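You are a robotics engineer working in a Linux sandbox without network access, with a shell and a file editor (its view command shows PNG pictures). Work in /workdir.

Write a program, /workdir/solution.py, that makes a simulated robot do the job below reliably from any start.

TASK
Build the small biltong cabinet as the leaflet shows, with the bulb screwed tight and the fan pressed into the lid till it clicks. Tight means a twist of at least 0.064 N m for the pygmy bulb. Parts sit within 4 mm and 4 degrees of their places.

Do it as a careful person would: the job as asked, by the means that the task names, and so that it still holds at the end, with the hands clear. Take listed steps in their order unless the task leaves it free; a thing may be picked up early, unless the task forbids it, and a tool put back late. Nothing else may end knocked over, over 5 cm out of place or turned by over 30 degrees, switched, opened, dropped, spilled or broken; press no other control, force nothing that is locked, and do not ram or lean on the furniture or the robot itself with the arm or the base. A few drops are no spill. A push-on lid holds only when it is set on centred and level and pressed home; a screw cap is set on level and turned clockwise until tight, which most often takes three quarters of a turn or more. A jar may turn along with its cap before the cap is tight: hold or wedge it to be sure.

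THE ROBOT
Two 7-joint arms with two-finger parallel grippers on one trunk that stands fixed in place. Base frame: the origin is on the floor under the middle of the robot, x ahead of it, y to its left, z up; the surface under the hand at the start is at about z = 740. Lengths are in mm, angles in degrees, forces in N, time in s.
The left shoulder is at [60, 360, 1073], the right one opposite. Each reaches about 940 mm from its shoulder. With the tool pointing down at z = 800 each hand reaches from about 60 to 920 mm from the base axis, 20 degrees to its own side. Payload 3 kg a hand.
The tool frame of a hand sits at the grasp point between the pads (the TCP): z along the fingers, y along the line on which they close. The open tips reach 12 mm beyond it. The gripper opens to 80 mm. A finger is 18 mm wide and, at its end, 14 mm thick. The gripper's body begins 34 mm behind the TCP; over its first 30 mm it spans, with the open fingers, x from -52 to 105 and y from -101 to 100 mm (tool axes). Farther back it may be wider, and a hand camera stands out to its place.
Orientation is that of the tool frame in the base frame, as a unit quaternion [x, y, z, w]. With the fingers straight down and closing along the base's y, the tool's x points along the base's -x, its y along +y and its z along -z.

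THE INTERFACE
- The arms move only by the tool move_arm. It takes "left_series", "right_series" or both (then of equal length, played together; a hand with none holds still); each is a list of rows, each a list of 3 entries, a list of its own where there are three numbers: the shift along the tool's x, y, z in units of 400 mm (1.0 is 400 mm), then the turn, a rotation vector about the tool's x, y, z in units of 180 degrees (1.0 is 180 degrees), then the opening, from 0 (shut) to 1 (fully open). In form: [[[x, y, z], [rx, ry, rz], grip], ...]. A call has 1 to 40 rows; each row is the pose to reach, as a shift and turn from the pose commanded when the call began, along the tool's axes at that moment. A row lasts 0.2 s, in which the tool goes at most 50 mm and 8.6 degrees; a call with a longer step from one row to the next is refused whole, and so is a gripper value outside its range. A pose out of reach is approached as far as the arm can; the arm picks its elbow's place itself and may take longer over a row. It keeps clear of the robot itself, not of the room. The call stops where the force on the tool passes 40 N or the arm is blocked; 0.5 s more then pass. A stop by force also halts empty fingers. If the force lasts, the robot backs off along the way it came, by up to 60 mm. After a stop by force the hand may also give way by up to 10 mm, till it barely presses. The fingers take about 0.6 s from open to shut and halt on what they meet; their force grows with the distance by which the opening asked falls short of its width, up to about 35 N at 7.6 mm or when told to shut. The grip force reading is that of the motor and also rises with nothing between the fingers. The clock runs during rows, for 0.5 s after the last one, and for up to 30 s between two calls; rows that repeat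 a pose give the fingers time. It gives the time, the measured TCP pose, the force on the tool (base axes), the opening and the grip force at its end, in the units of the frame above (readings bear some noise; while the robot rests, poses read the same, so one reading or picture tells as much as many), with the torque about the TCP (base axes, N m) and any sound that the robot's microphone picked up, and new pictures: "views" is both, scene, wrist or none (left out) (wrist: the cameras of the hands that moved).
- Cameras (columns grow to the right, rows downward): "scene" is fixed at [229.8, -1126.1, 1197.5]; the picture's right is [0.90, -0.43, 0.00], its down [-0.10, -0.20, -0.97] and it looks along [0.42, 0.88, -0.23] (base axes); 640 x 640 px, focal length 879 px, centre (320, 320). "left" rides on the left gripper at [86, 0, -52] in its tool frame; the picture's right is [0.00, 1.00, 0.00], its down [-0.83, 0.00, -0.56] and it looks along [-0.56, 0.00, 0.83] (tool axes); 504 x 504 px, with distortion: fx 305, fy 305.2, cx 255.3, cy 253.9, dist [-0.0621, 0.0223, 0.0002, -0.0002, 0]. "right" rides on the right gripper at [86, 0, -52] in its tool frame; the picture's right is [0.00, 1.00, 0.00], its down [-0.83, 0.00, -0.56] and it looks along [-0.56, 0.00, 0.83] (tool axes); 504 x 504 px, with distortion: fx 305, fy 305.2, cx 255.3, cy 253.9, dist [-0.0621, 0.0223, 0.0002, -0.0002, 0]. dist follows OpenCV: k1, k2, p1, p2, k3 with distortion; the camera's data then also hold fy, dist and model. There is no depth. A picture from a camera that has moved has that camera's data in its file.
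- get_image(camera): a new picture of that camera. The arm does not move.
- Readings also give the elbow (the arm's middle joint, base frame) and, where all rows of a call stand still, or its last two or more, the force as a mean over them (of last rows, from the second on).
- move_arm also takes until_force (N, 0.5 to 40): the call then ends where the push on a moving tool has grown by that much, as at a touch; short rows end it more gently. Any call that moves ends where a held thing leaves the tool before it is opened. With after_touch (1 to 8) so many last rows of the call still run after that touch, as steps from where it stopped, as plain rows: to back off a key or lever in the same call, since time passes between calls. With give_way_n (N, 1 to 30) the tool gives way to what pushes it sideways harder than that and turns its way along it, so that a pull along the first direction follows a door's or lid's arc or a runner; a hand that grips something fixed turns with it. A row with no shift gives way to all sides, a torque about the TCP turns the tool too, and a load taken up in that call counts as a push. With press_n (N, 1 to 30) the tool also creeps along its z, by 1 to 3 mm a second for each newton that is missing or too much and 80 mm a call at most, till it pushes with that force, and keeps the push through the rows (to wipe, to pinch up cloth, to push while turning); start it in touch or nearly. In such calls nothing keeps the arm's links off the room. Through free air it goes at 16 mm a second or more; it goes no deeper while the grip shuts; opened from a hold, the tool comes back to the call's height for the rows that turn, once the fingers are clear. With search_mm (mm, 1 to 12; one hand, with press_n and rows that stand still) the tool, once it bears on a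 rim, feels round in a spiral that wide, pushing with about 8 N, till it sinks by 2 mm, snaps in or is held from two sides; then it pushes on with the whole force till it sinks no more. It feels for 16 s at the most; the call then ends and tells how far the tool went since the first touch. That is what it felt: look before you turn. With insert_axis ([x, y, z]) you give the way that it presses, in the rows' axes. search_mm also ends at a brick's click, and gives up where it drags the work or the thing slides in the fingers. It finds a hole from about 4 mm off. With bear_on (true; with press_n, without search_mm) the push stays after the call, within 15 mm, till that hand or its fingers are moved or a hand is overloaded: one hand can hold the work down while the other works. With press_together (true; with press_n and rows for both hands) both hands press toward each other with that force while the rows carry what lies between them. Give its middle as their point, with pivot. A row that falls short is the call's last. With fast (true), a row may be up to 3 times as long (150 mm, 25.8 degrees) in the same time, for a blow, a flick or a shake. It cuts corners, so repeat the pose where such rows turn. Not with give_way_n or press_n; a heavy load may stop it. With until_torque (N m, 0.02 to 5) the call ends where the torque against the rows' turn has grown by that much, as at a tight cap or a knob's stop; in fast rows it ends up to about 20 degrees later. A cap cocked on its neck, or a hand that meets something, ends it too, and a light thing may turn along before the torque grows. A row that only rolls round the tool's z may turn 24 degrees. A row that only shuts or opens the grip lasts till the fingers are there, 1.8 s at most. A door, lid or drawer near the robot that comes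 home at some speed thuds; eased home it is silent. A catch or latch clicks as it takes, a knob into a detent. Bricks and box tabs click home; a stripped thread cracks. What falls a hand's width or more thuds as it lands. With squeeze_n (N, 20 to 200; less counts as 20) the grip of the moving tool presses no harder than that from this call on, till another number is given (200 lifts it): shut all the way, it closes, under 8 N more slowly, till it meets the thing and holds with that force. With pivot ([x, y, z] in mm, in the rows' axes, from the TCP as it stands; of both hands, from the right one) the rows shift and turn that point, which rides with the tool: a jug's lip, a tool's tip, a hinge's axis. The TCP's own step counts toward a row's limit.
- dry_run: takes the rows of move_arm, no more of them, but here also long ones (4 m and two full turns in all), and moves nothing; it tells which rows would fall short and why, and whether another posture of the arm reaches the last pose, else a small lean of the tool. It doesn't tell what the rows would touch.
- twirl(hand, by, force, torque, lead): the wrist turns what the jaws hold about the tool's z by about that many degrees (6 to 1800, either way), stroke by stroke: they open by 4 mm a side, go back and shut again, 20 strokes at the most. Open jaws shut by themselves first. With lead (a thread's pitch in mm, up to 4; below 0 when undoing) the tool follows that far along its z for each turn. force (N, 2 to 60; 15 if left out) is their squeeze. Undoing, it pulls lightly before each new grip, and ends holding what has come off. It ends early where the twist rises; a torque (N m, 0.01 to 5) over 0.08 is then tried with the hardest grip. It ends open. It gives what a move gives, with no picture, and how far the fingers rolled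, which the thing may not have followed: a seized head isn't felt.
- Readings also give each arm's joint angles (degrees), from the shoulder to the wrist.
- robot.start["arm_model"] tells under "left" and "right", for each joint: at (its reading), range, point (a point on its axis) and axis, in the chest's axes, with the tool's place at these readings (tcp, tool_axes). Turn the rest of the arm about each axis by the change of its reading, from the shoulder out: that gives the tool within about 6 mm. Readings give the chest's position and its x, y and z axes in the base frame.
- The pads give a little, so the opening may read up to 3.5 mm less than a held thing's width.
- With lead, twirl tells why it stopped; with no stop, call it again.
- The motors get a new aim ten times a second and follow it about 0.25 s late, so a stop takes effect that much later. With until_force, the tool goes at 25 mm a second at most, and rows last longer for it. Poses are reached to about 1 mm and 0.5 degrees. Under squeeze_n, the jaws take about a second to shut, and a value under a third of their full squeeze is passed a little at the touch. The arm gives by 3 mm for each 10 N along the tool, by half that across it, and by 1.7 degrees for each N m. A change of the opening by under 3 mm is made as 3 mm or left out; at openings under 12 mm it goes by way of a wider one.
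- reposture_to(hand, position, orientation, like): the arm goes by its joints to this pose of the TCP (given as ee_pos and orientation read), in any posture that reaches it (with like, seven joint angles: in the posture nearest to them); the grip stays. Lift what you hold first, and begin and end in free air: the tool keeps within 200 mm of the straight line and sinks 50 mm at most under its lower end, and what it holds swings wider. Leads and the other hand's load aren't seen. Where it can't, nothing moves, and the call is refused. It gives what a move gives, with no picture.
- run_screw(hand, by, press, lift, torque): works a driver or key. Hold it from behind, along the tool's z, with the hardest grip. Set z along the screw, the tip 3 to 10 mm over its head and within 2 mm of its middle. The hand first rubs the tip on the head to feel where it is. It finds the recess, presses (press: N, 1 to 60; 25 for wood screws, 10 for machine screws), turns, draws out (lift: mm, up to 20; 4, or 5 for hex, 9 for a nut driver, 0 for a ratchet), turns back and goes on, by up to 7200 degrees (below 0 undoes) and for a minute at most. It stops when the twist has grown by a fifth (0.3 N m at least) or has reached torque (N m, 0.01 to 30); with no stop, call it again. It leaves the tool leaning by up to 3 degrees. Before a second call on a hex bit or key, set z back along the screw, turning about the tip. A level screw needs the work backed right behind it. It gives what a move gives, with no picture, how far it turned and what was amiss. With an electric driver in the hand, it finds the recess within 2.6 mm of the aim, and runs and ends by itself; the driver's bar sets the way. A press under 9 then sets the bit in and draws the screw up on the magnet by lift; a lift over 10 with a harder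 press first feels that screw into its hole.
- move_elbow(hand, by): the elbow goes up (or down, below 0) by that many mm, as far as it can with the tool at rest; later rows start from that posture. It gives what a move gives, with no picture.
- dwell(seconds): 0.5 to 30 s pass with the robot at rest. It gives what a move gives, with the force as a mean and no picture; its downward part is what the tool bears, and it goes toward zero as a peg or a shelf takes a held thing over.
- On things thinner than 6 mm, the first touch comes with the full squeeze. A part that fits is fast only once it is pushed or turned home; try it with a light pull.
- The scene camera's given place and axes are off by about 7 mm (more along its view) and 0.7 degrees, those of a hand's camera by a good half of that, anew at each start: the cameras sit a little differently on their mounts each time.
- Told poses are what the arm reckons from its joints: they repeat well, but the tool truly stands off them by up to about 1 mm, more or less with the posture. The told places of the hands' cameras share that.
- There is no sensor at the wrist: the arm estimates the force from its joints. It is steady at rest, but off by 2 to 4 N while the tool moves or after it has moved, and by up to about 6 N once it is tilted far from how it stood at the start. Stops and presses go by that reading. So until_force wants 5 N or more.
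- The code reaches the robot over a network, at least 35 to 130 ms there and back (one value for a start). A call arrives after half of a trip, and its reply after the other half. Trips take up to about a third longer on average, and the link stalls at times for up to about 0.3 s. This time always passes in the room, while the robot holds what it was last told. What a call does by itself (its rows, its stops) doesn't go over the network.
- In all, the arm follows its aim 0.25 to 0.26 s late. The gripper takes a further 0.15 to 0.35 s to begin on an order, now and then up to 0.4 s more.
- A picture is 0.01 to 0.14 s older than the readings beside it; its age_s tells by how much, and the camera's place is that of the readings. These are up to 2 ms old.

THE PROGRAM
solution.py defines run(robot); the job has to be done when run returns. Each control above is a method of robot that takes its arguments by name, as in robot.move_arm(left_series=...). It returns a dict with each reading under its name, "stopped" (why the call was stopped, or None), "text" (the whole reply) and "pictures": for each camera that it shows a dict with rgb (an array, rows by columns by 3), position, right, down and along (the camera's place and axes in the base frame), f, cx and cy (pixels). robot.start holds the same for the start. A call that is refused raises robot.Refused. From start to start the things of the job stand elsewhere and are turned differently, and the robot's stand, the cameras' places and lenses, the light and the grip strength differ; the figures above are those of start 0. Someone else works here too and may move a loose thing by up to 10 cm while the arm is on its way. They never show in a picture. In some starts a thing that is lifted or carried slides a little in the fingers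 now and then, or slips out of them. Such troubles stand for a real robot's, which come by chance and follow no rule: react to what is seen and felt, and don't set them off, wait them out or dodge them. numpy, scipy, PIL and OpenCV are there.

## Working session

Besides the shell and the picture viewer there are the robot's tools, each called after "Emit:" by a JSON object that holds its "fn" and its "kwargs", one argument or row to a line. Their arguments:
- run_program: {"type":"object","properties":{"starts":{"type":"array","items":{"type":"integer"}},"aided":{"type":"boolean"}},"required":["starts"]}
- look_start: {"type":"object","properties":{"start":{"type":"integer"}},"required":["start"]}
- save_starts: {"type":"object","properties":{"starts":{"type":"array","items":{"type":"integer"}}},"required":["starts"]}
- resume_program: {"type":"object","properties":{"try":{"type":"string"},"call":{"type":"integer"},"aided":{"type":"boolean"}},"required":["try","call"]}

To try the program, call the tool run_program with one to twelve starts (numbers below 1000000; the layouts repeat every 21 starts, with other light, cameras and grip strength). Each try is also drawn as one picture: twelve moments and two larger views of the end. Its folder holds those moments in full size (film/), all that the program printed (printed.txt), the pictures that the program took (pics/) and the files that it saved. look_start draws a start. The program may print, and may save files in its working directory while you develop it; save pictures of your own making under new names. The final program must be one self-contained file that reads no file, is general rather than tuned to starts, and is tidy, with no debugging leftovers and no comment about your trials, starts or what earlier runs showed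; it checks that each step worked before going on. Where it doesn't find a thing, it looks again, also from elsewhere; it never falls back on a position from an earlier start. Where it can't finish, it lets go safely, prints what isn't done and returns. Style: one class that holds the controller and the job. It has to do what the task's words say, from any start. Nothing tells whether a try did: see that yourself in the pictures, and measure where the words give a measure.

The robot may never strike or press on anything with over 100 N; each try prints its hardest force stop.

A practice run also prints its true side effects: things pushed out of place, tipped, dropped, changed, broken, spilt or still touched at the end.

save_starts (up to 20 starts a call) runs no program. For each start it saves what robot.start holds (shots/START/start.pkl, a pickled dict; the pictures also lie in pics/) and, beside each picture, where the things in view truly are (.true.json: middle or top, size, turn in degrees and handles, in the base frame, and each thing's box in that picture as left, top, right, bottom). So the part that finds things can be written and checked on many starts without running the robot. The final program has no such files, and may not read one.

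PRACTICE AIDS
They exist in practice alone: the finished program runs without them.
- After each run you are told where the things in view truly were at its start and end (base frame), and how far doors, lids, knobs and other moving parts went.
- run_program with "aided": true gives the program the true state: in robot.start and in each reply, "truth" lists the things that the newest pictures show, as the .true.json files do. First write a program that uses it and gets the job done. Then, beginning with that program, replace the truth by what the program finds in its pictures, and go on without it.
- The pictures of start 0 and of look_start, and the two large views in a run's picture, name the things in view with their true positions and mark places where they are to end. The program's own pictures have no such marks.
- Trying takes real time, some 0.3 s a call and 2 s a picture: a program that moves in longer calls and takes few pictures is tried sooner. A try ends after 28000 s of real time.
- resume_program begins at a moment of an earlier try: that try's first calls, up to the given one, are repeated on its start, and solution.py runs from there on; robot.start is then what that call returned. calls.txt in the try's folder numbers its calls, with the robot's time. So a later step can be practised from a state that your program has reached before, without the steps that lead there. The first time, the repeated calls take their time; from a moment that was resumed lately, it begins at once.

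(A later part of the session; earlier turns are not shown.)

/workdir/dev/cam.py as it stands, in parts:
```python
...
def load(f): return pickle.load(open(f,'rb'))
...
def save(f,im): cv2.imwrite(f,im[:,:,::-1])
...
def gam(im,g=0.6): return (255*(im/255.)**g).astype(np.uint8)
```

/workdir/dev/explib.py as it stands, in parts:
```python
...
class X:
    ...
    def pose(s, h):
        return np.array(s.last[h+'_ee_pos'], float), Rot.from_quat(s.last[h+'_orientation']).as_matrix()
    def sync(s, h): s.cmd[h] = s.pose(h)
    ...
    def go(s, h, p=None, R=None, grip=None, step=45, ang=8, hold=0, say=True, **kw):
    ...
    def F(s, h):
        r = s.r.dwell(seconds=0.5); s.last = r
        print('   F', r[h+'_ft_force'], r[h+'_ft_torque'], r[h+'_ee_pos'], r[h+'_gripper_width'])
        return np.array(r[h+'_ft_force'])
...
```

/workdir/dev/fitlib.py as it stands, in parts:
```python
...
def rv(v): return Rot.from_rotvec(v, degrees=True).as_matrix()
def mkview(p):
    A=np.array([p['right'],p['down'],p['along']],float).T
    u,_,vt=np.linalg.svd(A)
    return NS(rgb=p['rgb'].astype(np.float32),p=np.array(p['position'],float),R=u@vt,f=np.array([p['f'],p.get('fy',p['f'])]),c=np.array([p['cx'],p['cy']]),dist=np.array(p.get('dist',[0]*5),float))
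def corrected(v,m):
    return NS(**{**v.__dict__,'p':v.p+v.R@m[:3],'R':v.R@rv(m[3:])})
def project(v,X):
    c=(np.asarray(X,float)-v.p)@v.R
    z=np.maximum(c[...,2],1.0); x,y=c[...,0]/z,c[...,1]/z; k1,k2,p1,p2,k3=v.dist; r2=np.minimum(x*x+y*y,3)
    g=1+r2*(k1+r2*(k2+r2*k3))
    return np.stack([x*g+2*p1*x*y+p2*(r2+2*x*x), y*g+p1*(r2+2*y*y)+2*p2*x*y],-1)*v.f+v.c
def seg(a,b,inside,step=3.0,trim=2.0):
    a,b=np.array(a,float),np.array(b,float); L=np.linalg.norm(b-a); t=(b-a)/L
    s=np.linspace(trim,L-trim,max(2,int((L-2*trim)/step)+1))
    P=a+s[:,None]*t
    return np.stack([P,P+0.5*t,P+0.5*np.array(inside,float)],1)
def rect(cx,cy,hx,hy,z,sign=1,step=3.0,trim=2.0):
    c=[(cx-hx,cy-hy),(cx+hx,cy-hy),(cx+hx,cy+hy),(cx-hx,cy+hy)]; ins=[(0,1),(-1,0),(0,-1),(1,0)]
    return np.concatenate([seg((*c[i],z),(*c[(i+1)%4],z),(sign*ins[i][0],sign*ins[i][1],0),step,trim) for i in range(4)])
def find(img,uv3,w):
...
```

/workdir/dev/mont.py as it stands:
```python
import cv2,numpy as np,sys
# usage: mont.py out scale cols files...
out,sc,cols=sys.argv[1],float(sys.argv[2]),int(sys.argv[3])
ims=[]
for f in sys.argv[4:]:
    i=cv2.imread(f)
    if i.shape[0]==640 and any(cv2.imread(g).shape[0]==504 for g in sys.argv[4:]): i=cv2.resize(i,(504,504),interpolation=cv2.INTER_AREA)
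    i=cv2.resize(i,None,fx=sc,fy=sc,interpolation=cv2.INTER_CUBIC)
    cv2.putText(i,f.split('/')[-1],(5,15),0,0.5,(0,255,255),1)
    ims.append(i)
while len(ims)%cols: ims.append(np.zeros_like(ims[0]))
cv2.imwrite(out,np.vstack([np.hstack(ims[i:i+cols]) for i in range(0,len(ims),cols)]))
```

```bash
cd /workdir; grep -v -E "panel|802.0" runs/011_start0/printed.txt | cut -c1-260; python dev/mont.py /tmp/m.png 1 3 runs/011_start0/x_{b0,pre0,held0,over0,in0,out0,held1,over1,in1}.png
```

```text
   F [-0.8, -2.3, 2.4] [0.22, -0.01, 0.01] [650.1, 399.7, 1050.1] 79.6
left t 376.0 at [610.7 169.7 950.7] err [-0.4 -0.3  1.7] [-0.21 -0.08 -0.31] F [-0.7, -3.9, 0.9] T [0.43, -0.11, -0.11] w 79.6 0.1 q [-1.9, 26.8, 24.3, 99.7, -10.3, 75.9, 5.8]  
   base [610.04 169.49 774.3   -5.44] 0.36 1.0
dict_keys(['name', 'centre', 'size', 'yaw', 'tilt', 'foot_top_z'])
left t 377.7 at [ 650.4  350.7 1051. ] err [0.4 0.7 1. ] [-0.57  0.11 -0.11] F [-1.3, -2.3, 1.4] T [0.23, -0.11, 0.0] w 79.6 0.0 q [-15.1, 8.7, 16.6, 110.9, -2.3, 60.9, 2.4]  
left t 379.7 at [737.4 353.2 990.9] err [-0.6  0.2  0.9] [-0.46  0.11 -0.11] F [-0.8, -3.7, 2.2] T [0.36, -0.05, 0.07] w 43.6 0.0 q [-12.1, 27.5, 14.9, 93.0, -7.4, 60.6, 4.8]  
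   fine [  0.6  -0.2 -30.9] 0.49
   fine [-0.6 -0.1  0. ] 0.2
   fine [-0.7 -0.1  0. ] 0.2
   fine [0.9 0.6 0.2] 0.2
   fine [-0.7  0.   0.1] 0.58
left t 385.8 at [737.6 352.6 918.3] err [-0.4 -0.4  0.3] [ 0.34  0.34 -0.11] F [1.7, -2.7, 0.0] T [0.29, 0.17, 0.07] w 43.6 0.0 q [-12.6, 33.0, 15.5, 95.9, -10.9, 52.9, 7.0]  
left t 388.0 at [737.6 352.7 918.5] err [-0.4 -0.3  0.5] [ 0.34  0.34 -0.11] F [1.6, -2.9, 0.1] T [0.26, 0.17, 0.08] w 20.2 35.0 q [-12.6, 33.0, 15.5, 95.9, -10.8, 52.9, 7.0]  
   F [1.7, -2.7, 0.2] [0.27, 0.2, 0.08] [737.6, 352.7, 918.5] 20.2
left t 390.9 at [737.5 352.6 968.7] err [-0.1 -0.1  0.2] [0. 0. 0.] F [-1.4, -2.6, -0.8] T [0.22, -0.07, -0.05] w 20.2 35.3 q [-12.9, 29.1, 16.0, 94.1, -9.4, 58.3, 6.2]  
   F [-1.4, -2.6, -0.6] [0.23, -0.08, -0.05] [737.5, 352.7, 968.6] 20.2
left t 393.1 at [ 737.2  352.9 1049. ] err [-0.3  0.2  0.4] [0. 0. 0.] F [0.2, -1.5, 1.8] T [0.15, -0.01, 0.01] w 20.2 35.1 q [-12.8, 24.9, 16.4, 88.5, -7.7, 68.0, 5.0]  
left t 395.1 at [ 662.9   79.4 1048.7] err [1.2 0.2 0.7] [-0.34  0.02  0.05] F [-1.4, -2.1, 2.9] T [0.29, -0.1, -0.1] w 20.2 35.0 q [5.3, 23.0, 23.3, 92.5, -9.4, 66.3, 25.2]  
left t 396.6 at [663.1  79.2 955.3] err [1.4 0.  0.3] [-0.34  0.02 -0.06] F [-0.7, -2.4, 1.3] T [0.24, -0.06, 0.03] w 20.2 34.3 q [4.6, 28.9, 23.4, 98.4, -13.1, 55.3, 27.4]  
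   fine [-1.39 -0.02 -0.3 ] 0.35
   fine [ 0.11 -0.12 -0.5 ] 0.26
   fine [ 0.21 -0.22  1.  ] 0.26
   fine [ 0.01  0.58 -0.6 ] 0.72
   fine [ 0.21 -0.12 -0.3 ] 0.26
   T cabinet base [611.0, 170.0, 768.0] -95.0 0 [740.0, 797.0]
   T grooved post [738.0, 417.0, 843.0] -90.0 0 [746.0, 941.0]
   T grooved post [663.0, 79.0, 880.0] -95.0 0 [783.0, 978.0]
SOCK [661.70871764  79.1808955  774.30001683]
   F [0.0, -1.4, -0.4] [0.17, -0.09, -0.01] [661.5, 79.2, 955.3] 20.2
left t 407.6 at [661.8  79.  922.5] err [ 0.3 -0.2  2.2] [0. 0. 0.] F [-0.9, -2.9, 1.9] T [0.22, -0.06, 0.16] w 20.2 34.8 q [5.6, 31.2, 22.2, 99.8, -14.7, 51.7, 28.6] STOP stopped in row 24 (left hand): the force on the tool changed by as much as was asked; th
   F [-0.9, -2.9, 1.9] [0.23, -0.05, 0.14] [661.8, 79.0, 922.5] 20.2
   T cabinet base [611.0, 170.0, 768.0] -95.0 0 [740.0, 797.0]
   T grooved post [738.0, 417.0, 843.0] -90.0 0 [746.0, 941.0]
   T grooved post [663.0, 79.0, 848.0] -95.0 0 [750.0, 945.0]
   TXT left joints allow a turn about the tool's z of: [260.0, -100.0]
   TXT the left tool went since the first touch: [5.2, -1.1, -1.0]
   TXT stops so far: 1, the hardest at 40 N
   F [-5.2, 3.0, 10.1] [0.25, -0.25, 0.09] [667.0, 77.4, 921.2] 20.2
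   T cabinet base [610.0, 170.0, 769.0] -95.0 0 [740.0, 798.0]
   T grooved post [738.0, 417.0, 843.0] -90.0 0 [746.0, 941.0]
   T grooved post [665.0, 79.0, 848.0] -95.0 2 [750.0, 946.0]
left t 429.9 at [666.1  77.4 921.6] err [-0.9  0.   0.4] [-0.02 -0.34 -0.  ] F [-1.1, 0.0, 2.6] T [0.02, -0.16, 0.06] w 43.9 0.0 q [6.8, 31.8, 21.0, 98.6, -14.8, 52.0, 28.7]  
   T cabinet base [610.0, 170.0, 768.0] -95.0 0 [740.0, 797.0]
   T grooved post [738.0, 417.0, 843.0] -90.0 0 [746.0, 941.0]
   T grooved post [662.0, 79.0, 848.0] -95.0 0 [750.0, 945.0]
left t 431.2 at [ 668.7   77.8 1017.6] err [ 2.6  0.4 -4. ] [-0.19  0.81  0.  ] F [-0.8, -2.4, 0.8] T [0.26, -0.08, 0.02] w 43.9 0.0 q [6.0, 25.8, 22.5, 92.9, -10.9, 63.7, 26.1]  
   T cabinet base [610.0, 170.0, 768.0] -95.0 0 [740.0, 797.0]
   T grooved post [738.0, 417.0, 843.0] -90.0 0 [746.0, 941.0]
   T grooved post [662.0, 79.0, 848.0] -95.0 0 [750.0, 945.0]
left t 433.6 at [740.2 416.3 982.3] err [ 2.2 -0.7 -7.7] [-0.69  0.69 -0.34] F [0.3, -1.7, 0.0] T [0.21, -0.07, 0.0] w 43.9 0.0 q [-15.0, 29.2, 12.2, 91.3, -6.0, 60.9, -1.6]  
   fine [ -2.2   0.7 -22.3] 1.03
   fine [-0.7 -1.  -0.5] 0.43
   fine [0.1 0.6 0.2] 0.34
   fine [0.  0.4 0.6] 0.43
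   fine [-0.6 -0.6 -0.7] 0.2
left t 439.1 at [737.1 416.8 918.2] err [-0.9 -0.2  0.2] [-0.34  0.23  0.11] F [-0.9, -2.9, 1.3] T [0.24, -0.15, 0.07] w 43.9 0.1 q [-16.1, 33.0, 13.1, 95.4, -8.6, 52.8, 0.3]  
left t 441.1 at [737.1 417.6 918.1] err [-0.9  0.6  0.1] [-0.34  0.23  0.11] F [-1.1, -3.1, 1.1] T [0.28, -0.12, 0.09] w 20.2 34.9 q [-16.1, 33.0, 13.1, 95.4, -8.6, 52.8, 0.3]  
   F [-1.1, -3.0, 1.2] [0.29, -0.11, 0.09] [737.1, 417.6, 918.1] 20.2
left t 444.0 at [737.5 416.5 968.2] err [ 0.4 -1.1  0.1] [0. 0. 0.] F [-1.6, -1.1, 2.2] T [0.18, -0.21, -0.1] w 20.2 34.8 q [-16.2, 29.3, 13.6, 93.5, -7.4, 58.4, -0.3]  
   F [-1.8, -1.2, 2.3] [0.17, -0.22, -0.1] [737.6, 416.4, 968.2] 20.2
left t 446.2 at [ 737.7  416.5 1048.2] err [0.1 0.1 0. ] [0.   0.   0.11] F [-0.5, -2.7, 1.7] T [0.31, -0.06, 0.01] w 20.2 35.2 q [-16.1, 25.2, 13.9, 87.8, -6.0, 68.1, -1.1]  
left t 448.6 at [ 543.2   89.6 1046.7] err [-1.   0.  -1.3] [ 0.34 -0.13  0.05] F [-0.3, -1.9, 1.2] T [0.24, -0.06, 0.05] w 20.2 34.7 q [2.2, 2.7, 27.5, 119.2, -1.9, 58.4, 25.3]  
left t 450.0 at [543.3  90.3 953.8] err [-0.9  0.7 -1.2] [ 0.22 -0.13  0.05] F [-1.2, -1.0, 1.2] T [-0.02, -0.12, 0.04] w 20.2 35.2 q [3.4, 10.7, 26.3, 124.8, -7.0, 45.8, 28.7]  
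   fine [ 0.95 -0.74  1.2 ] 0.26
   fine [-0.35  0.66 -0.1 ] 0.26
   fine [-0.05 -0.84 -0.1 ] 0.37
   fine [-0.35  0.46  0.4 ] 0.26
   fine [ 0.45  0.16 -1.  ] 0.26
   T cabinet base [610.0, 170.0, 768.0] -95.0 0 [740.0, 797.0]
   T grooved post [545.0, 90.0, 880.0] -96.0 0 [783.0, 978.0]
   T grooved post [662.0, 79.0, 847.0] -95.0 0 [750.0, 945.0]
SOCK [542.24939819  90.55942772 774.30001683]
   F [0.2, -0.4, 2.4] [0.17, -0.02, 0.06] [543.6, 89.6, 954.6] 20.2
left t 457.6 at [544.5  89.2 947. ] err [ 0.9 -0.4 27.4] [0. 0. 0.] F [0.2, -2.5, 1.7] T [0.21, -0.04, 0.08] w 20.2 34.8 q [3.6, 11.6, 26.1, 124.8, -7.5, 45.1, 28.6] STOP stopped in row 9 (left hand): the force on the tool changed by as much as was asked; the 
   F [-0.8, -2.3, 2.3] [0.21, -0.16, -0.02] [544.9, 90.3, 947.0] 20.2
   T cabinet base [610.0, 170.0, 768.0] -95.0 0 [740.0, 797.0]
   T grooved post [546.0, 91.0, 872.0] -96.0 0 [775.0, 970.0]
   T grooved post [662.0, 79.0, 847.0] -95.0 0 [750.0, 945.0]
   TXT left joints allow a turn about the tool's z of: [270.0, -90.0]
   TXT the left tool went since the first touch: [5.1, -2.0, -0.7]
   TXT stops so far: 1, the hardest at 40 N
   F [-1.6, 0.2, 10.0] [0.55, 0.05, 0.04] [550.1, 87.7, 946.3] 20.2
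   T cabinet base [610.0, 170.0, 768.0] -95.0 0 [740.0, 797.0]
   T grooved post [550.0, 89.0, 873.0] -96.0 1 [775.0, 971.0]
   T grooved post [662.0, 79.0, 847.0] -95.0 0 [750.0, 945.0]
left t 479.5 at [549.9  87.7 946.3] err [-0.2  0.   0. ] [0.01 0.11 0.  ] F [-1.2, -1.9, 0.8] T [0.14, -0.06, 0.06] w 43.9 0.1 q [4.6, 12.7, 25.1, 123.3, -8.5, 46.0, 29.4]  
   T cabinet base [610.0, 170.0, 768.0] -95.0 0 [740.0, 797.0]
   T grooved post [695.0, 66.0, 23.0] 173.0 84 [3.0, 43.0]
   T grooved post [662.0, 79.0, 847.0] -95.0 0 [750.0, 945.0]
left t 480.8 at [ 549.4   88.9 1042.3] err [-0.5  1.2 -4. ] [-0.57  0.03  0.  ] F [-1.4, -3.4, 2.9] T [0.26, -0.11, 0.03] w 43.9 0.1 q [3.5, 4.1, 26.0, 118.3, -2.4, 58.3, 25.0]  
   T cabinet base [610.0, 170.0, 768.0] -95.0 0 [740.0, 797.0]
   T grooved post [694.0, 63.0, 10.0] 79.0 90 [0.0, 20.0]
   T grooved post [662.0, 79.0, 847.0] -95.0 0 [750.0, 945.0]
```

View /tmp/m.png

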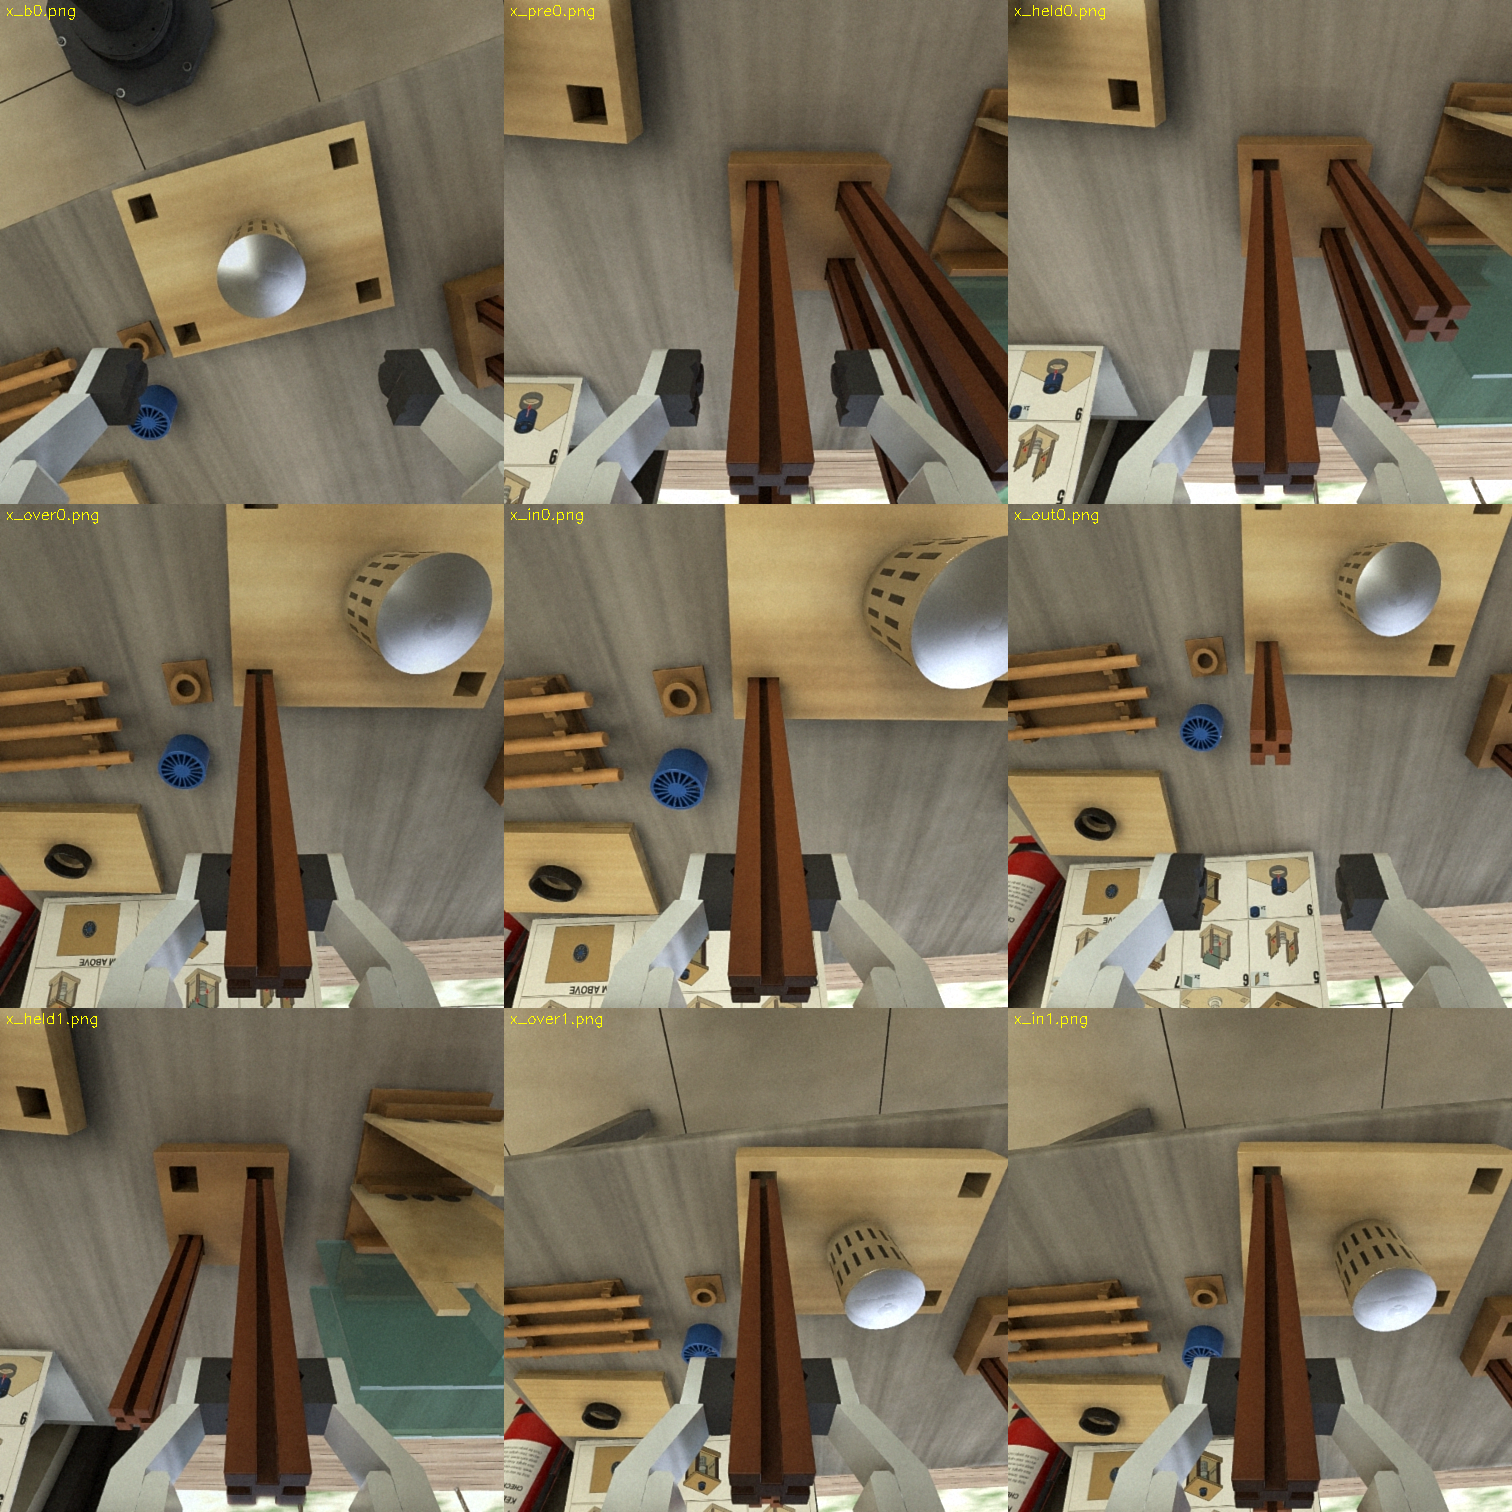

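```bash
cd /workdir; sed -n 215,262p runs/011_start0/calls.txt | tr '\n' ';'; python - <<'EOF'
import sys; sys.path.insert(0,'dev')
from cam import *
p=load('runs/011_start0/x_over0.pkl'); print({k:v for k,v in p.items() if k not in('rgb','truth','reply')})
ims=[]
for n,(x,y) in (('held0',(258,170)),('over0',(258,172)),('over1',(258,170)),('in1',(258,170)),('held0',(268,460)),('out0',(263,245))):
    im=load(f'runs/011_start0/x_{n}.pkl')['rgb']; r=50 if y>400 else 30
    y=min(y,503-r)
    ims.append(cv2.resize(gam(im[y-r:y+r,x-r:x+r],0.6),(480,480),interpolation=cv2.INTER_CUBIC))
save('/tmp/m.png',np.vstack([np.hstack(ims[:3]),np.hstack(ims[3:])]))
EOF
```

```text
215 370.9 s get_image;216 373.1 s move_arm;217 374.2 s dwell;218 376.0 s move_arm;219 376.1 s get_image;220 377.7 s move_arm;221 379.7 s move_arm;222 381.3 s move_arm;223 382.1 s move_arm;224 382.9 s move_arm;225 383.7 s move_arm;226 384.5 s move_arm;227 385.8 s move_arm;228 385.9 s get_image;229 388.0 s move_arm;230 389.1 s dwell;231 390.9 s move_arm;232 392.0 s dwell;233 392.1 s get_image;234 393.1 s move_arm;235 395.1 s move_arm;236 396.6 s move_arm;237 397.4 s move_arm;238 398.2 s move_arm;239 399.0 s move_arm;240 399.8 s move_arm;241 400.6 s move_arm;242 400.7 s get_image;243 400.8 s get_image;244 401.9 s dwell;245 407.6 s move_arm;246 408.6 s dwell;247 408.7 s get_image;248 425.9 s move_arm;249 427.1 s dwell;250 427.1 s get_image;251 427.2 s get_image;252 429.9 s move_arm;253 430.0 s get_image;254 431.2 s move_arm;255 431.3 s get_image;256 431.4 s get_image;257 433.6 s move_arm;258 434.7 s move_arm;259 435.5 s move_arm;260 436.3 s move_arm;261 437.1 s move_arm;262 437.9 s move_arm;{'position': array([ 575.2,   86.3, 1007.5]), 'right': array([0.0965, 0.9954, 0.0013]), 'down': array([ 0.8213, -0.0805,  0.5648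]), 'along': array([ 0.5623, -0.0535, -0.8252]), 'f': 305.0, 'cx': 255.3, 'cy': 253.9, 'fy': 305.2, 'dist': array([-0.0621,  0.0223,  0.0002, -0.0002,  0.    ]), 'model': 'radial', 'age_s': 0.052}
```

View /tmp/m.png

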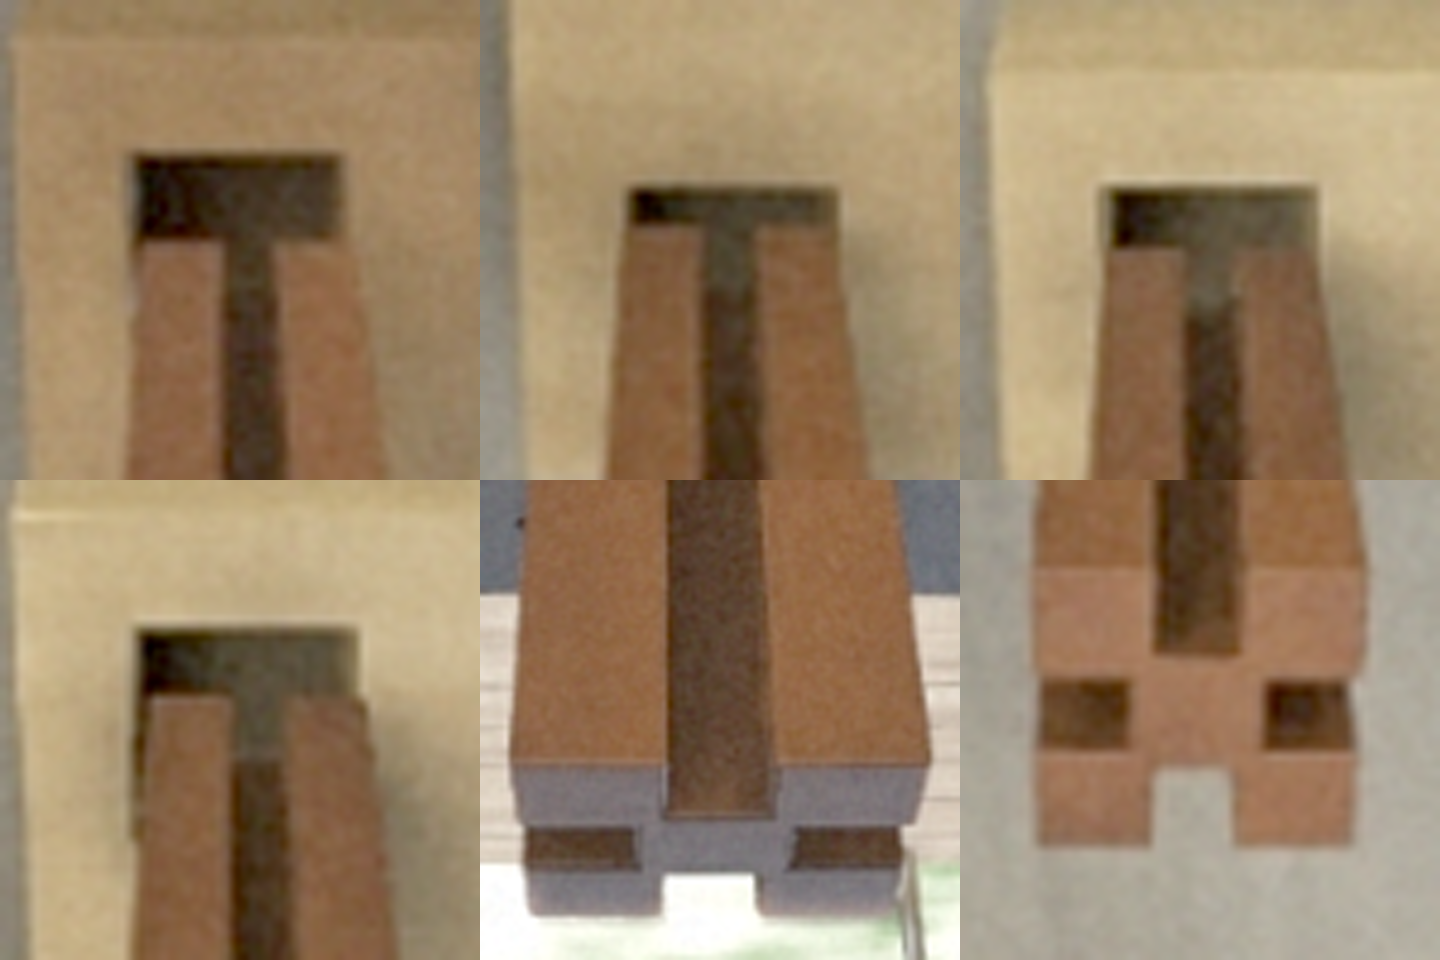

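```bash
cd /workdir; cat > dev/vis.py <<'EOF'
import numpy as np, cv2
from types import SimpleNamespace as NS
from scipy.spatial.transform import Rotation as Rot
from scipy.ndimage import map_coordinates
from fitlib import rv, mkview, corrected, project, seg, rect
MOUNT={'left':np.array([-2.26,-1.03,0.8,-0.25,0.21,-0.17]),'right':np.array([-0.21,2.2,-2.5,-0.26,0.18,0.2])}
TOLD={'left':np.array([86.45,-1.0,-52.65]),'right':np.array([86.45,-1.6,-53.2])}
_t=np.radians(34.2)
CAMR=np.array([[0,1,0],[-np.cos(_t),0,-np.sin(_t)],[-np.sin(_t),0,np.cos(_t)]]).T
def view(pic,h):
    v=mkview(pic); Rt=v.R@CAMR.T; pt=v.p-Rt@TOLD[h]
    v=corrected(v,MOUNT[h]); v.tp,v.tR=pt,Rt
    return v
def findc(rgb,uv3,w):
    """colour edge: contrast between the two sides, any polarity"""
    uv=uv3[:,0]; t=uv3[:,1]-uv; t/=np.linalg.norm(t,axis=1,keepdims=True)+1e-9
    n=np.stack([-t[:,1],t[:,0]],1)
    s=np.arange(-w-1.5,w+1.51,0.5)
    pts=uv[:,None,None]+s[None,:,None,None]*n[:,None,None]+np.array([-1,0,1.])[None,None,:,None]*t[:,None,None]
    prof=np.stack([map_coordinates(rgb[...,c],[pts[...,1],pts[...,0]],order=1,mode='nearest').mean(2) for c in range(3)],-1)
    g=np.linalg.norm((prof[:,4:]+prof[:,3:-1]-prof[:,1:-3]-prof[:,:-4])/2,axis=-1); s=s[2:-2]
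    k=np.argmax(g[:,1:-1],1)+1; i=np.arange(len(k))
    a,b,c=g[i,k-1],g[i,k],g[i,k+1]
    d=s[k]+0.25*(a-c)/np.minimum(a-2*b+c,-1e-6)
    ok=(b>=a)&(b>=c)&(b>8)&(uv.min(1)>4)&(uv.max(1)<rgb.shape[0]-5)
    return uv+d[:,None]*n,n,ok,b
def fitg(finder,model,x0,sig,wins):
    x0=np.array(x0,float); x=x0.copy(); sig=np.array(sig,float)
    for w in wins:
        T,N,ok,_=finder(model(x),w)
        res=lambda x:((model(x)[:,0]-T)*N).sum(1)
        r=res(x); J=np.stack([(res(x+e)-r)/0.01 for e in np.eye(len(x))*0.01],1)
        dx=np.zeros_like(x)
        for sc in np.geomspace(w,max(0.4,w/8),6):
            W=ok/(1+((r+J@dx)/sc)**2)**2/(0.5**2)
            H=J.T@(J*W[:,None])+np.diag(1/sig**2)
            dx=-np.linalg.solve(H,J.T@(W*r)+(x-x0)/sig**2)
        x=x+dx
    return x,res(x),ok,np.sqrt(np.diag(np.linalg.inv(H)))
def blocked(eye,P,c,R,half):
    o=(eye-c)@R; d=(P-eye)@R; d=np.where(np.abs(d)<1e-9,1e-9,d)
    a,b=(-half-o)/d,(half-o)/d
    t0=np.minimum(a,b).max(-1); t1=np.maximum(a,b).min(-1)
    return (t0<t1)&(t0<1)&(t1>0)
# post in the tool frame: origin at the top face's middle, z down to the foot
POST=np.concatenate([seg((10,s*10,0),(10,s*10,195),(0,-s,0),5,4) for s in(1,-1)]+
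   [seg((10,s*2.5,0),(10,s*2.5,195),(0,s,0),5,8) for s in(1,-1)]+
   [seg((10,s*2.5,z),(10,s*10,z),(0,0,1 if z==0 else -1),0.6,1.5) for s in(1,-1) for z in(0,195)])
def heldpose(v,x,o):
    R=v.tR@rv(x[3:]); return v.tp+v.tR@x[:3]+R@o,R
def fitpost(v,x0=np.zeros(6),top=22.5):
    o=np.array([0,0,-top])
    def model(x):
        p,R=heldpose(v,x,o); return project(v,POST@R.T+p)
    x,r,ok,sd=fitg(lambda u,w:findc(v.rgb,u,w),model,x0,[3,2,3,.7,2,.7],(6,4,2,2))
    p,R=heldpose(v,x,o)
    return NS(x=x,r=r,ok=ok,sd=sd,top=p,R=R,foot=p+R[:,2]*195,uv=model(x)[:,0])
BASE=np.concatenate([rect(a*60,b*85,10.5,10.5,0,-1,1.5) for a in(1,-1) for b in(1,-1)]+[rect(0,0,81,106,0,1,6,4)])
def place(M,x): return M@rv([0,0,x[3]]).T+x[:3]
def fitb(v,x0,boxes=(),sig=(3,3,.01,1)):
    import fitlib
    P=place(BASE,np.array(x0,float)); keep=project(v,P[:,0])[:,1]<335
    for c,R,half in list(boxes)+[(np.array([x0[0],x0[1],815]),np.eye(3),np.array([29,29,40.]))]: keep&=~blocked(v.p,P[:,0],c,R,half)
    ch=v.rgb@np.float32([0.8,0.5,-0.5])
    x,r,ok,sd=fitg(lambda u,w:fitlib.find(ch,u,w),lambda x:project(v,place(BASE[keep],x)),x0,sig,(4,3,2,2))
    return NS(x=x,r=r,ok=ok,sd=sd,uv=project(v,place(BASE[keep],x))[:,0])
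def footgap(v,b,k):
    q=fitpost(v)
    B=fitb(v,b,[(q.top+q.R[:,2]*97.5,q.R,np.array([11.5,11.5,99.]))])
    S=place(np.array([k[0]*60,k[1]*85,0.]),B.x)
    return q,B,q.foot-S
EOF
python - <<'EOF'
import sys; sys.path.insert(0,'dev')
import pickle; from vis import *
np.set_printoptions(precision=2,suppress=True)
ims=[]
for n,k in (('over0',(1,-1)),('over1',(-1,-1)),('in1',(-1,-1))):
    p=pickle.load(open(f'runs/011_start0/x_{n}.pkl','rb')); v=view(p,'left')
    q,B,g=footgap(v,[610.04,169.49,774.3,-5.44],k)
    print(n,v.tp,q.x,q.sd,np.median(abs(q.r[q.ok])),q.ok.mean(),'foot',q.foot,'\n   base',B.x,B.sd,np.median(abs(B.r[B.ok])),'gap',g)
    print((q.r*q.ok).round(1))
EOF
```

```text
over0 [661.52  79.   955.14] [-0.22 -0.02  0.44  0.15  1.28 -0.06] [0.31 0.08 0.15 0.03 0.1  0.42] 0.1569591769783063 0.9888888888888889 foot [658.45  79.06 782.23] 
   base [609.75 170.19 774.3   -5.47] [0.06 0.13 0.01 0.05] 0.1982443247218443 gap [-2.93 -0.8   7.93]
[-0.3 -0.1 -0.  -0.4 -0.4  0.2 -0.1  0.1  0.  -0.2  0.2  0.2  0.  -0.
  0.   0.3  0.3  0.2  0.4  0.3  0.4  0.2  0.5  0.5  0.5  0.2  0.3  0.2
  0.1  0.3  0.2  0.4  0.2  0.6  0.4  0.  -0.3 -0.5  0.8  1.   0.4  0.6
  0.6  0.5  0.1  0.3  0.1  0.  -0.2 -0.4 -0.3 -0.1 -0.2 -0.4 -0.3 -0.4
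 -0.6 -0.6 -0.6 -0.7 -0.7 -0.9 -0.8 -0.8 -0.8 -0.8 -0.8 -0.8 -0.7 -0.8
 -0.9 -0.7 -0.7 -0.9 -1.2 -1.3 -0.6  0.  -0.2 -0.4 -0.5 -0.3  0.1 -0.
 -0.  -0.  -0.3  0.1 -0.4  0.2 -0.2  0.1 -0.   0.2  0.1  0.7  0.3  0.
  0.6  0.2  0.1  0.4  0.8  0.1  0.1  0.7  0.1  0.1 -0.1 -0.  -0.  -0.
  0.4  0.4  0.1  0.  -0.2 -0.1 -0.1  0.   0.2  0.2  0.1  0.2  0.  -0.1
 -0.1 -0.1 -0.3 -0.2 -0.1 -0.1 -0.  -0.1 -0.2 -0.  -0.2 -0.2 -0.2 -0.1
  0.   0.  -0.   0.   0.1 -0.1 -0.4  0.  -0.1 -0.   0.1  0.1 -0.   0.1
  0.1  0.   0.1  0.1  0.1  0.   0.   0.   0.   0.   0.1  0.   0.  -0.
  0.1  0.1 -0.  -0.1 -0.1 -0.1 -0.  -0.   0.   0.   0.   0. ]
over1 [543.67  89.5  954.56] [-0.57 -0.01 -0.52 -0.01  0.02 -0.22] [0.25 0.07 0.12 0.02 0.08 0.41] 0.09929548186746867 0.9944444444444445 foot [544.48  90.3  782.58] 
   base [609.85 170.33 774.3   -5.62] [0.06 0.07 0.01 0.04] 0.11091811176750616 gap [ 2.67 -1.32  8.28]
[-0.  -0.1  0.1  0.5  0.2  0.6 -0.1 -0.  -0.  -0.2 -0.   0.  -0.  -0.
 -0.1 -0.   0.   0.1  0.  -0.  -0.  -0.  -0.1  0.1  0.1 -0.   0.2  0.1
 -0.2 -0.3 -0.4 -0.3 -0.2 -0.1 -0.1  0.   0.1 -0.   0.3  0.4  0.1  0.4
 -0.   0.5 -0.1  0.   0.1  0.2 -0.1 -0.2 -0.1 -0.4 -0.1 -0.  -0.1 -0.
 -0.1 -0.2 -0.1 -0.3 -0.2 -0.3 -0.3 -0.3 -0.2 -0.1 -0.3 -0.2 -0.1 -0.2
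 -0.2 -0.1 -0.1 -0.1 -0.2 -0.  -0.7 -0.3 -0.2 -0.5 -0.3 -0.2  0.1 -0.1
 -0.1  0.5 -0.3  0.5 -0.3  0.9 -0.2  0.2  0.2  0.1  0.1  0.2  0.4  0.5
  0.6  0.3  0.1  0.1 -0.   0.3  0.3  0.6  0.1  0.2 -0.1  0.4  0.5  0.9
  0.1  0.   0.  -0.  -0.2 -0.1 -0.3 -0.2 -0.1  0.1 -0.   0.2  0.2  0.2
  0.3  0.2  0.2  0.2  0.1  0.   0.1  0.1 -0.   0.   0.1  0.  -0.  -0.1
  0.   0.1  0.1  0.1  0.1  0.1  0.1  0.3 -0.1 -0.   0.1  0.2  0.   0.
  0.1  0.   0.   0.   0.   0.   0.  -0.  -0.1 -0.   0.   0.   0.1  0.1
  0.   0.  -0.  -0.  -0.  -0.  -0.1 -0.  -0.1 -0.  -0.   0.1]
in1 [550.03  87.54 946.18] [-0.23 -0.06  0.   -0.24  0.9   0.13] [0.25 0.09 0.15 0.03 0.08 0.54] 0.10891578802831467 0.9222222222222223 foot [547.73  91.16 773.73] 
   base [609.69 170.26 774.3   -5.67] [0.05 0.07 0.01 0.04] 0.13850876908113283 gap [ 6.15 -0.43 -0.57]
[ 0.2  0.3  0.   0.   0.   0.9 -0.1  0.   0.  -0.1 -0.1 -0.   0.1 -0.
 -0.1 -0.2 -0.   0.   0.1 -0.1 -0.  -0.  -0.1 -0.1  0.1 -0.2  0.1 -0.1
 -0.  -0.4 -0.2 -0.2 -0.5 -0.2 -0.1 -0.4 -0.1 -0.2  0.1  0.5  0.1  0.4
  0.2 -0.   0.  -0.  -0.1 -0.2 -0.1 -0.1  0.  -0.  -0.1  0.   0.  -0.2
 -0.1 -0.2 -0.1 -0.2 -0.2 -0.1 -0.1 -0.1 -0.2  0.1  0.1 -0.  -0.   1.
  1.4  1.7  1.7  2.   1.9  2.1 -0.8 -0.1  0.3 -0.5 -0.4 -0.1  0.5 -0.2
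  0.3  0.2 -0.7 -0.1  1.   0.1 -0.4  0.1  0.  -0.   0.3  0.1  0.4  0.3
  0.1  0.2  0.4  0.2  0.4  0.2  0.3  0.2  0.2  0.2  0.4  0.6 -0.3  0.3
  0.3 -0.1 -0.  -0.2  0.  -0.  -0.   0.   0.  -0.  -0.1 -0.1 -0.   0.
 -0.   0.   0.   0.  -0.1 -0.  -0.1 -0.  -0.  -0.1 -0.  -0.   0.1  0.1
  0.1  0.1  0.1  0.2  0.2  0.2  0.4  0.1 -0.  -0.   0.  -0.   0.  -0.
 -0.  -0.  -0.1 -0.1 -0.1 -0.1 -0.  -0.1 -0.  -0.  -0.   1.1 -0.  -0.
 -0.  -1.6  0.   0.  -0.  -0.1 -0.1 -0.1 -0.1 -0.1 -0.1 -0.1]
```

```bash
cd /workdir; python - <<'EOF'
import re
s=open('dev/vis.py').read()
s=s.replace("""    x,r,ok,sd=fitg(lambda u,w:findc(v.rgb,u,w),model,x0,[3,2,3,.7,2,.7],(6,4,2,2))""",
"""    import fitlib
    red=300*(v.rgb[...,0]-v.rgb[...,1])/(v.rgb[...,0]+v.rgb[...,1]+30)
    x,r,ok,sd=fitg(lambda u,w:fitlib.find(red,u,w) if w>1.2 else findc(v.rgb,u,w),model,x0,[3,2,3,.7,2,.7],(6,3,1,1))""")
open('dev/vis.py','w').write(s)
EOF
cat > dev/e8.py <<'EOF'
import vis
np.set_printoptions(precision=2,suppress=True)
def mv(x,h,ds,R=None,**kw):
    """rows: cumulative world shifts from the commanded pose"""
    R=x.pose(h)[1]
    rows=[[(R.T@np.array(d,float)/400).tolist(),[0,0,0],x.grip[h]] for d in ds]
    x.last=x.r.move_arm(**{h+'_series':rows},**kw); return x.last
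def run(robot):
    x = X(robot); h='left'; x.grip[h]=0
    b=[610.04,169.49,774.3,-5.44]
    def gap(r):
        v=vis.view(r['pictures'][h],h); q,B,g=vis.footgap(v,b,(1,-1))
        print('   gap',g,'inhand',q.x,'tcp',v.tp,'F',r[h+'_ft_force'],r[h+'_ft_torque'],'t',r['t']); return g
    g=gap(mv(x,h,[[0,0,3],[0,0,0],[0,0,-3],[0,0,-5]],views='wrist'))
    for want in ([0,0],[0,0],[0.4,0],[0.8,0],[1.2,0],[-0.4,0],[-0.8,0],[-1.2,0],[0,0.4],[0,0.8],[0,1.2],[0,-0.4],[0,-0.8],[0,-1.2],[0,0]):
        print('WANT',want)
        d=np.r_[np.array(want)-g[:2],2.0-g[2]]
        g=gap(mv(x,h,[d+[0,0,z] for z in (6,10,7,4,2,0)],views='wrist'))
        g=gap(mv(x,h,[[0,0,-z] for z in (1.5,3,4,4)],views='wrist'))
        mv(x,h,[[0,0,z] for z in (2,4)]); g=g*[1,1,0]+[0,0,2]
    # lag test
    x.sync(h); x.go(h,x.cmd[h][0]+[0,0,100]); x.F(h); x.go(h,x.cmd[h][0]+[75,330,0]); x.F(h); x.go(h,x.cmd[h][0]+[-75,-330,0]); x.F(h)
EOF
cat dev/explib.py dev/e8.py > solution.py
```

```text
(no output)
```

Emit:
{"fn": "resume_program", "kwargs": {
  "try": "011_start0",
  "call": 244,
  "aided": true
}}

```text
start 0: the program ran to its end; ended at 476 s after 52 calls; force stops 0; side effects: bb post1 is still touched; picture: runs/012_start0/film.png
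truly, at the start (base frame, mm): cabinet base middle [822.0, 193.0, 768.0], turned -79.0 degrees; grooved post middle [738.0, 417.0, 843.0], turned -90.0 degrees; grooved post middle [738.0, 353.0, 843.0], turned -90.0 degrees; grooved post middle [802.0, 417.0, 843.0], turned -90.0 degrees; grooved post middle [802.0, 353.0, 843.0], turned -90.0 degrees; clear wide panel middle [810.0, 555.0, 832.0], turned -90.0 degrees; notched end panel middle [690.0, 555.0, 832.0], turned -90.0 degrees; clear wide panel middle [870.0, 555.0, 832.0], turned -90.0 degrees; notched end panel middle [750.0, 555.0, 832.0], turned -90.0 degrees; hanging rod middle [660.0, -150.0, 764.0], turned -90.0 degrees; hanging rod middle [694.0, -150.0, 764.0], turned -90.0 degrees; hanging rod middle [730.0, -150.0, 764.0], turned -90.0 degrees; slotted drip shield middle [867.0, 5.0, 778.0], turned -105.0 degrees; cabinet lid middle [883.0, -187.0, 756.0], turned -95.0 degrees; pygmy bulb middle [670.0, 15.0, 771.0], turned -90.0 degrees; blue fan middle [746.0, -2.0, 756.0], turned -81.0 degrees
truly, at the end (base frame, mm): cabinet base middle [611.0, 170.0, 768.0], turned -95.0 degrees; grooved post middle [739.0, 426.0, 844.0], turned -90.0 degrees; grooved post middle [662.0, 79.0, 975.0], turned -96.0 degrees; grooved post middle [802.0, 417.0, 843.0], turned -90.0 degrees; grooved post middle [802.0, 353.0, 843.0], turned -90.0 degrees; clear wide panel middle [810.0, 555.0, 832.0], turned -90.0 degrees; notched end panel middle [690.0, 555.0, 832.0], turned -90.0 degrees; clear wide panel middle [870.0, 555.0, 832.0], turned -90.0 degrees; notched end panel middle [750.0, 555.0, 832.0], turned -90.0 degrees; hanging rod middle [660.0, -150.0, 764.0], turned -90.0 degrees; hanging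 rod middle [694.0, -150.0, 764.0], turned -90.0 degrees; hanging rod middle [730.0, -150.0, 764.0], turned -90.0 degrees; slotted drip shield middle [611.0, 170.0, 813.0], turned -85.0 degrees; cabinet lid middle [883.0, -187.0, 756.0], turned -95.0 degrees; blue fan middle [746.0, -2.0, 756.0], turned -81.0 degrees
.   -0.09] tcp [661.55  80.22 949.07] F [-0.5, -1.5, -0.8] [0.08, 0.01, 0.09] t 443.3
   gap [ 0.09  0.66 -1.64] inhand [ 0.37 -0.07  0.12  0.05 -0.17 -0.02] tcp [661.64  79.95 945.27] F [0.1, -1.1, 0.4] [0.06, 0.15, 0.13] t 444.8
WANT [0, 1.2]
   gap [-0.34  1.3   0.28] inhand [ 0.32 -0.06  2.07  0.06 -0.05 -0.11] tcp [661.43  80.21 949.15] F [-1.0, -0.2, 1.5] [0.0, -0.09, 0.01] t 447.7
   gap [ 0.13  0.68 -1.19] inhand [ 0.46 -0.07 -0.32  0.06 -0.22 -0.01] tcp [661.55  80.11 945.29] F [-2.1, -1.0, 2.0] [-0.02, -0.19, 0.11] t 449.2
WANT [0, -0.4]
   gap [-0.81  0.18  1.95] inhand [ 0.33 -0.06  0.52  0.06 -0.06 -0.11] tcp [660.95  79.14 949.27] F [-1.1, -3.5, 2.8] [0.31, -0.09, 0.11] t 452.0
   gap [-0.21  0.05 -0.41] inhand [ 0.34 -0.06 -1.14  0.05 -0.23 -0.1 ] tcp [661.04  79.25 945.26] F [-2.2, -1.9, 2.3] [0.15, -0.2, 0.12] t 453.4
WANT [0, -0.8]
   gap [-0.97 -0.57  1.71] inhand [ 0.12 -0.06  0.37  0.06  0.24 -0.08] tcp [661.65  78.31 948.88] F [-1.1, -2.3, 1.6] [0.13, -0.05, 0.19] t 456.3
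   gap [ 0.11 -0.5  -1.61] inhand [ 0.31 -0.06  0.18  0.04 -0.15 -0.12] tcp [661.64  78.42 945.36] F [0.8, -3.2, 0.8] [0.35, 0.11, 0.1] t 457.7
WANT [0, -1.2]
   gap [-1.35 -1.21  2.11] inhand [ 0.18 -0.06 -0.06  0.06  0.28 -0.05] tcp [661.53  77.83 948.84] F [0.2, -1.8, 2.6] [0.1, 0.03, 0.01] t 460.6
   gap [ 0.21 -0.65 -1.81] inhand [ 0.43 -0.09  0.1   0.03 -0.24  0.01] tcp [661.47  78.08 945.09] F [-1.9, -1.5, 2.6] [0.2, -0.23, 0.16] t 462.0
WANT [0, 0]
   gap [-0.63 -0.73  0.82] inhand [ 0.44 -0.05  1.25  0.04 -0.2  -0.14] tcp [660.95  78.1  948.87] F [-0.5, -0.7, 2.2] [-0.04, -0.08, 0.04] t 464.8
   gap [-0.1  -0.57 -0.88] inhand [ 0.4  -0.08 -0.83  0.03 -0.29  0.01] tcp [661.16  78.54 945.09] F [0.4, -1.8, 0.8] [0.19, -0.04, 0.12] t 466.3
left t 468.5 at [ 661.3   78.7 1049.6] err [0.2 0.1 1. ] [ 0.   -0.    0.11] F [-0.6, -2.5, 0.2] T [0.27, -0.02, 0.04] w 20.2 35.0 q [4.5, 23.1, 24.4, 92.4, -10.3, 66.9, 25.9]  
   F [-0.3, -2.9, 0.5] [0.33, 0.04, 0.02] [661.3, 78.5, 1049.2] 20.2
left t 471.9 at [ 737.2  408.7 1048.6] err [1.1 0.1 0. ] [0.01 0.11 0.11] F [-1.5, -3.7, 3.1] T [0.22, -0.13, 0.0] w 20.2 34.8 q [-17.7, 25.1, 16.7, 88.3, -7.8, 67.9, -5.0]  
   F [0.2, -3.5, 1.8] [0.32, 0.01, 0.02] [736.6, 408.6, 1048.4] 20.2
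left t 475.2 at [ 661.2   78.9 1049.2] err [0.1 0.3 0.6] [-0.22  0.13 -0.34] F [1.2, -1.0, 1.7] T [0.07, 0.17, -0.08] w 20.2 35.6 q [4.8, 23.1, 24.1, 92.3, -9.9, 66.9, 25.3]  
   F [0.3, -1.8, 1.8] [0.18, 0.07, -0.04] [661.0, 78.6, 1049.2] 20.2
```

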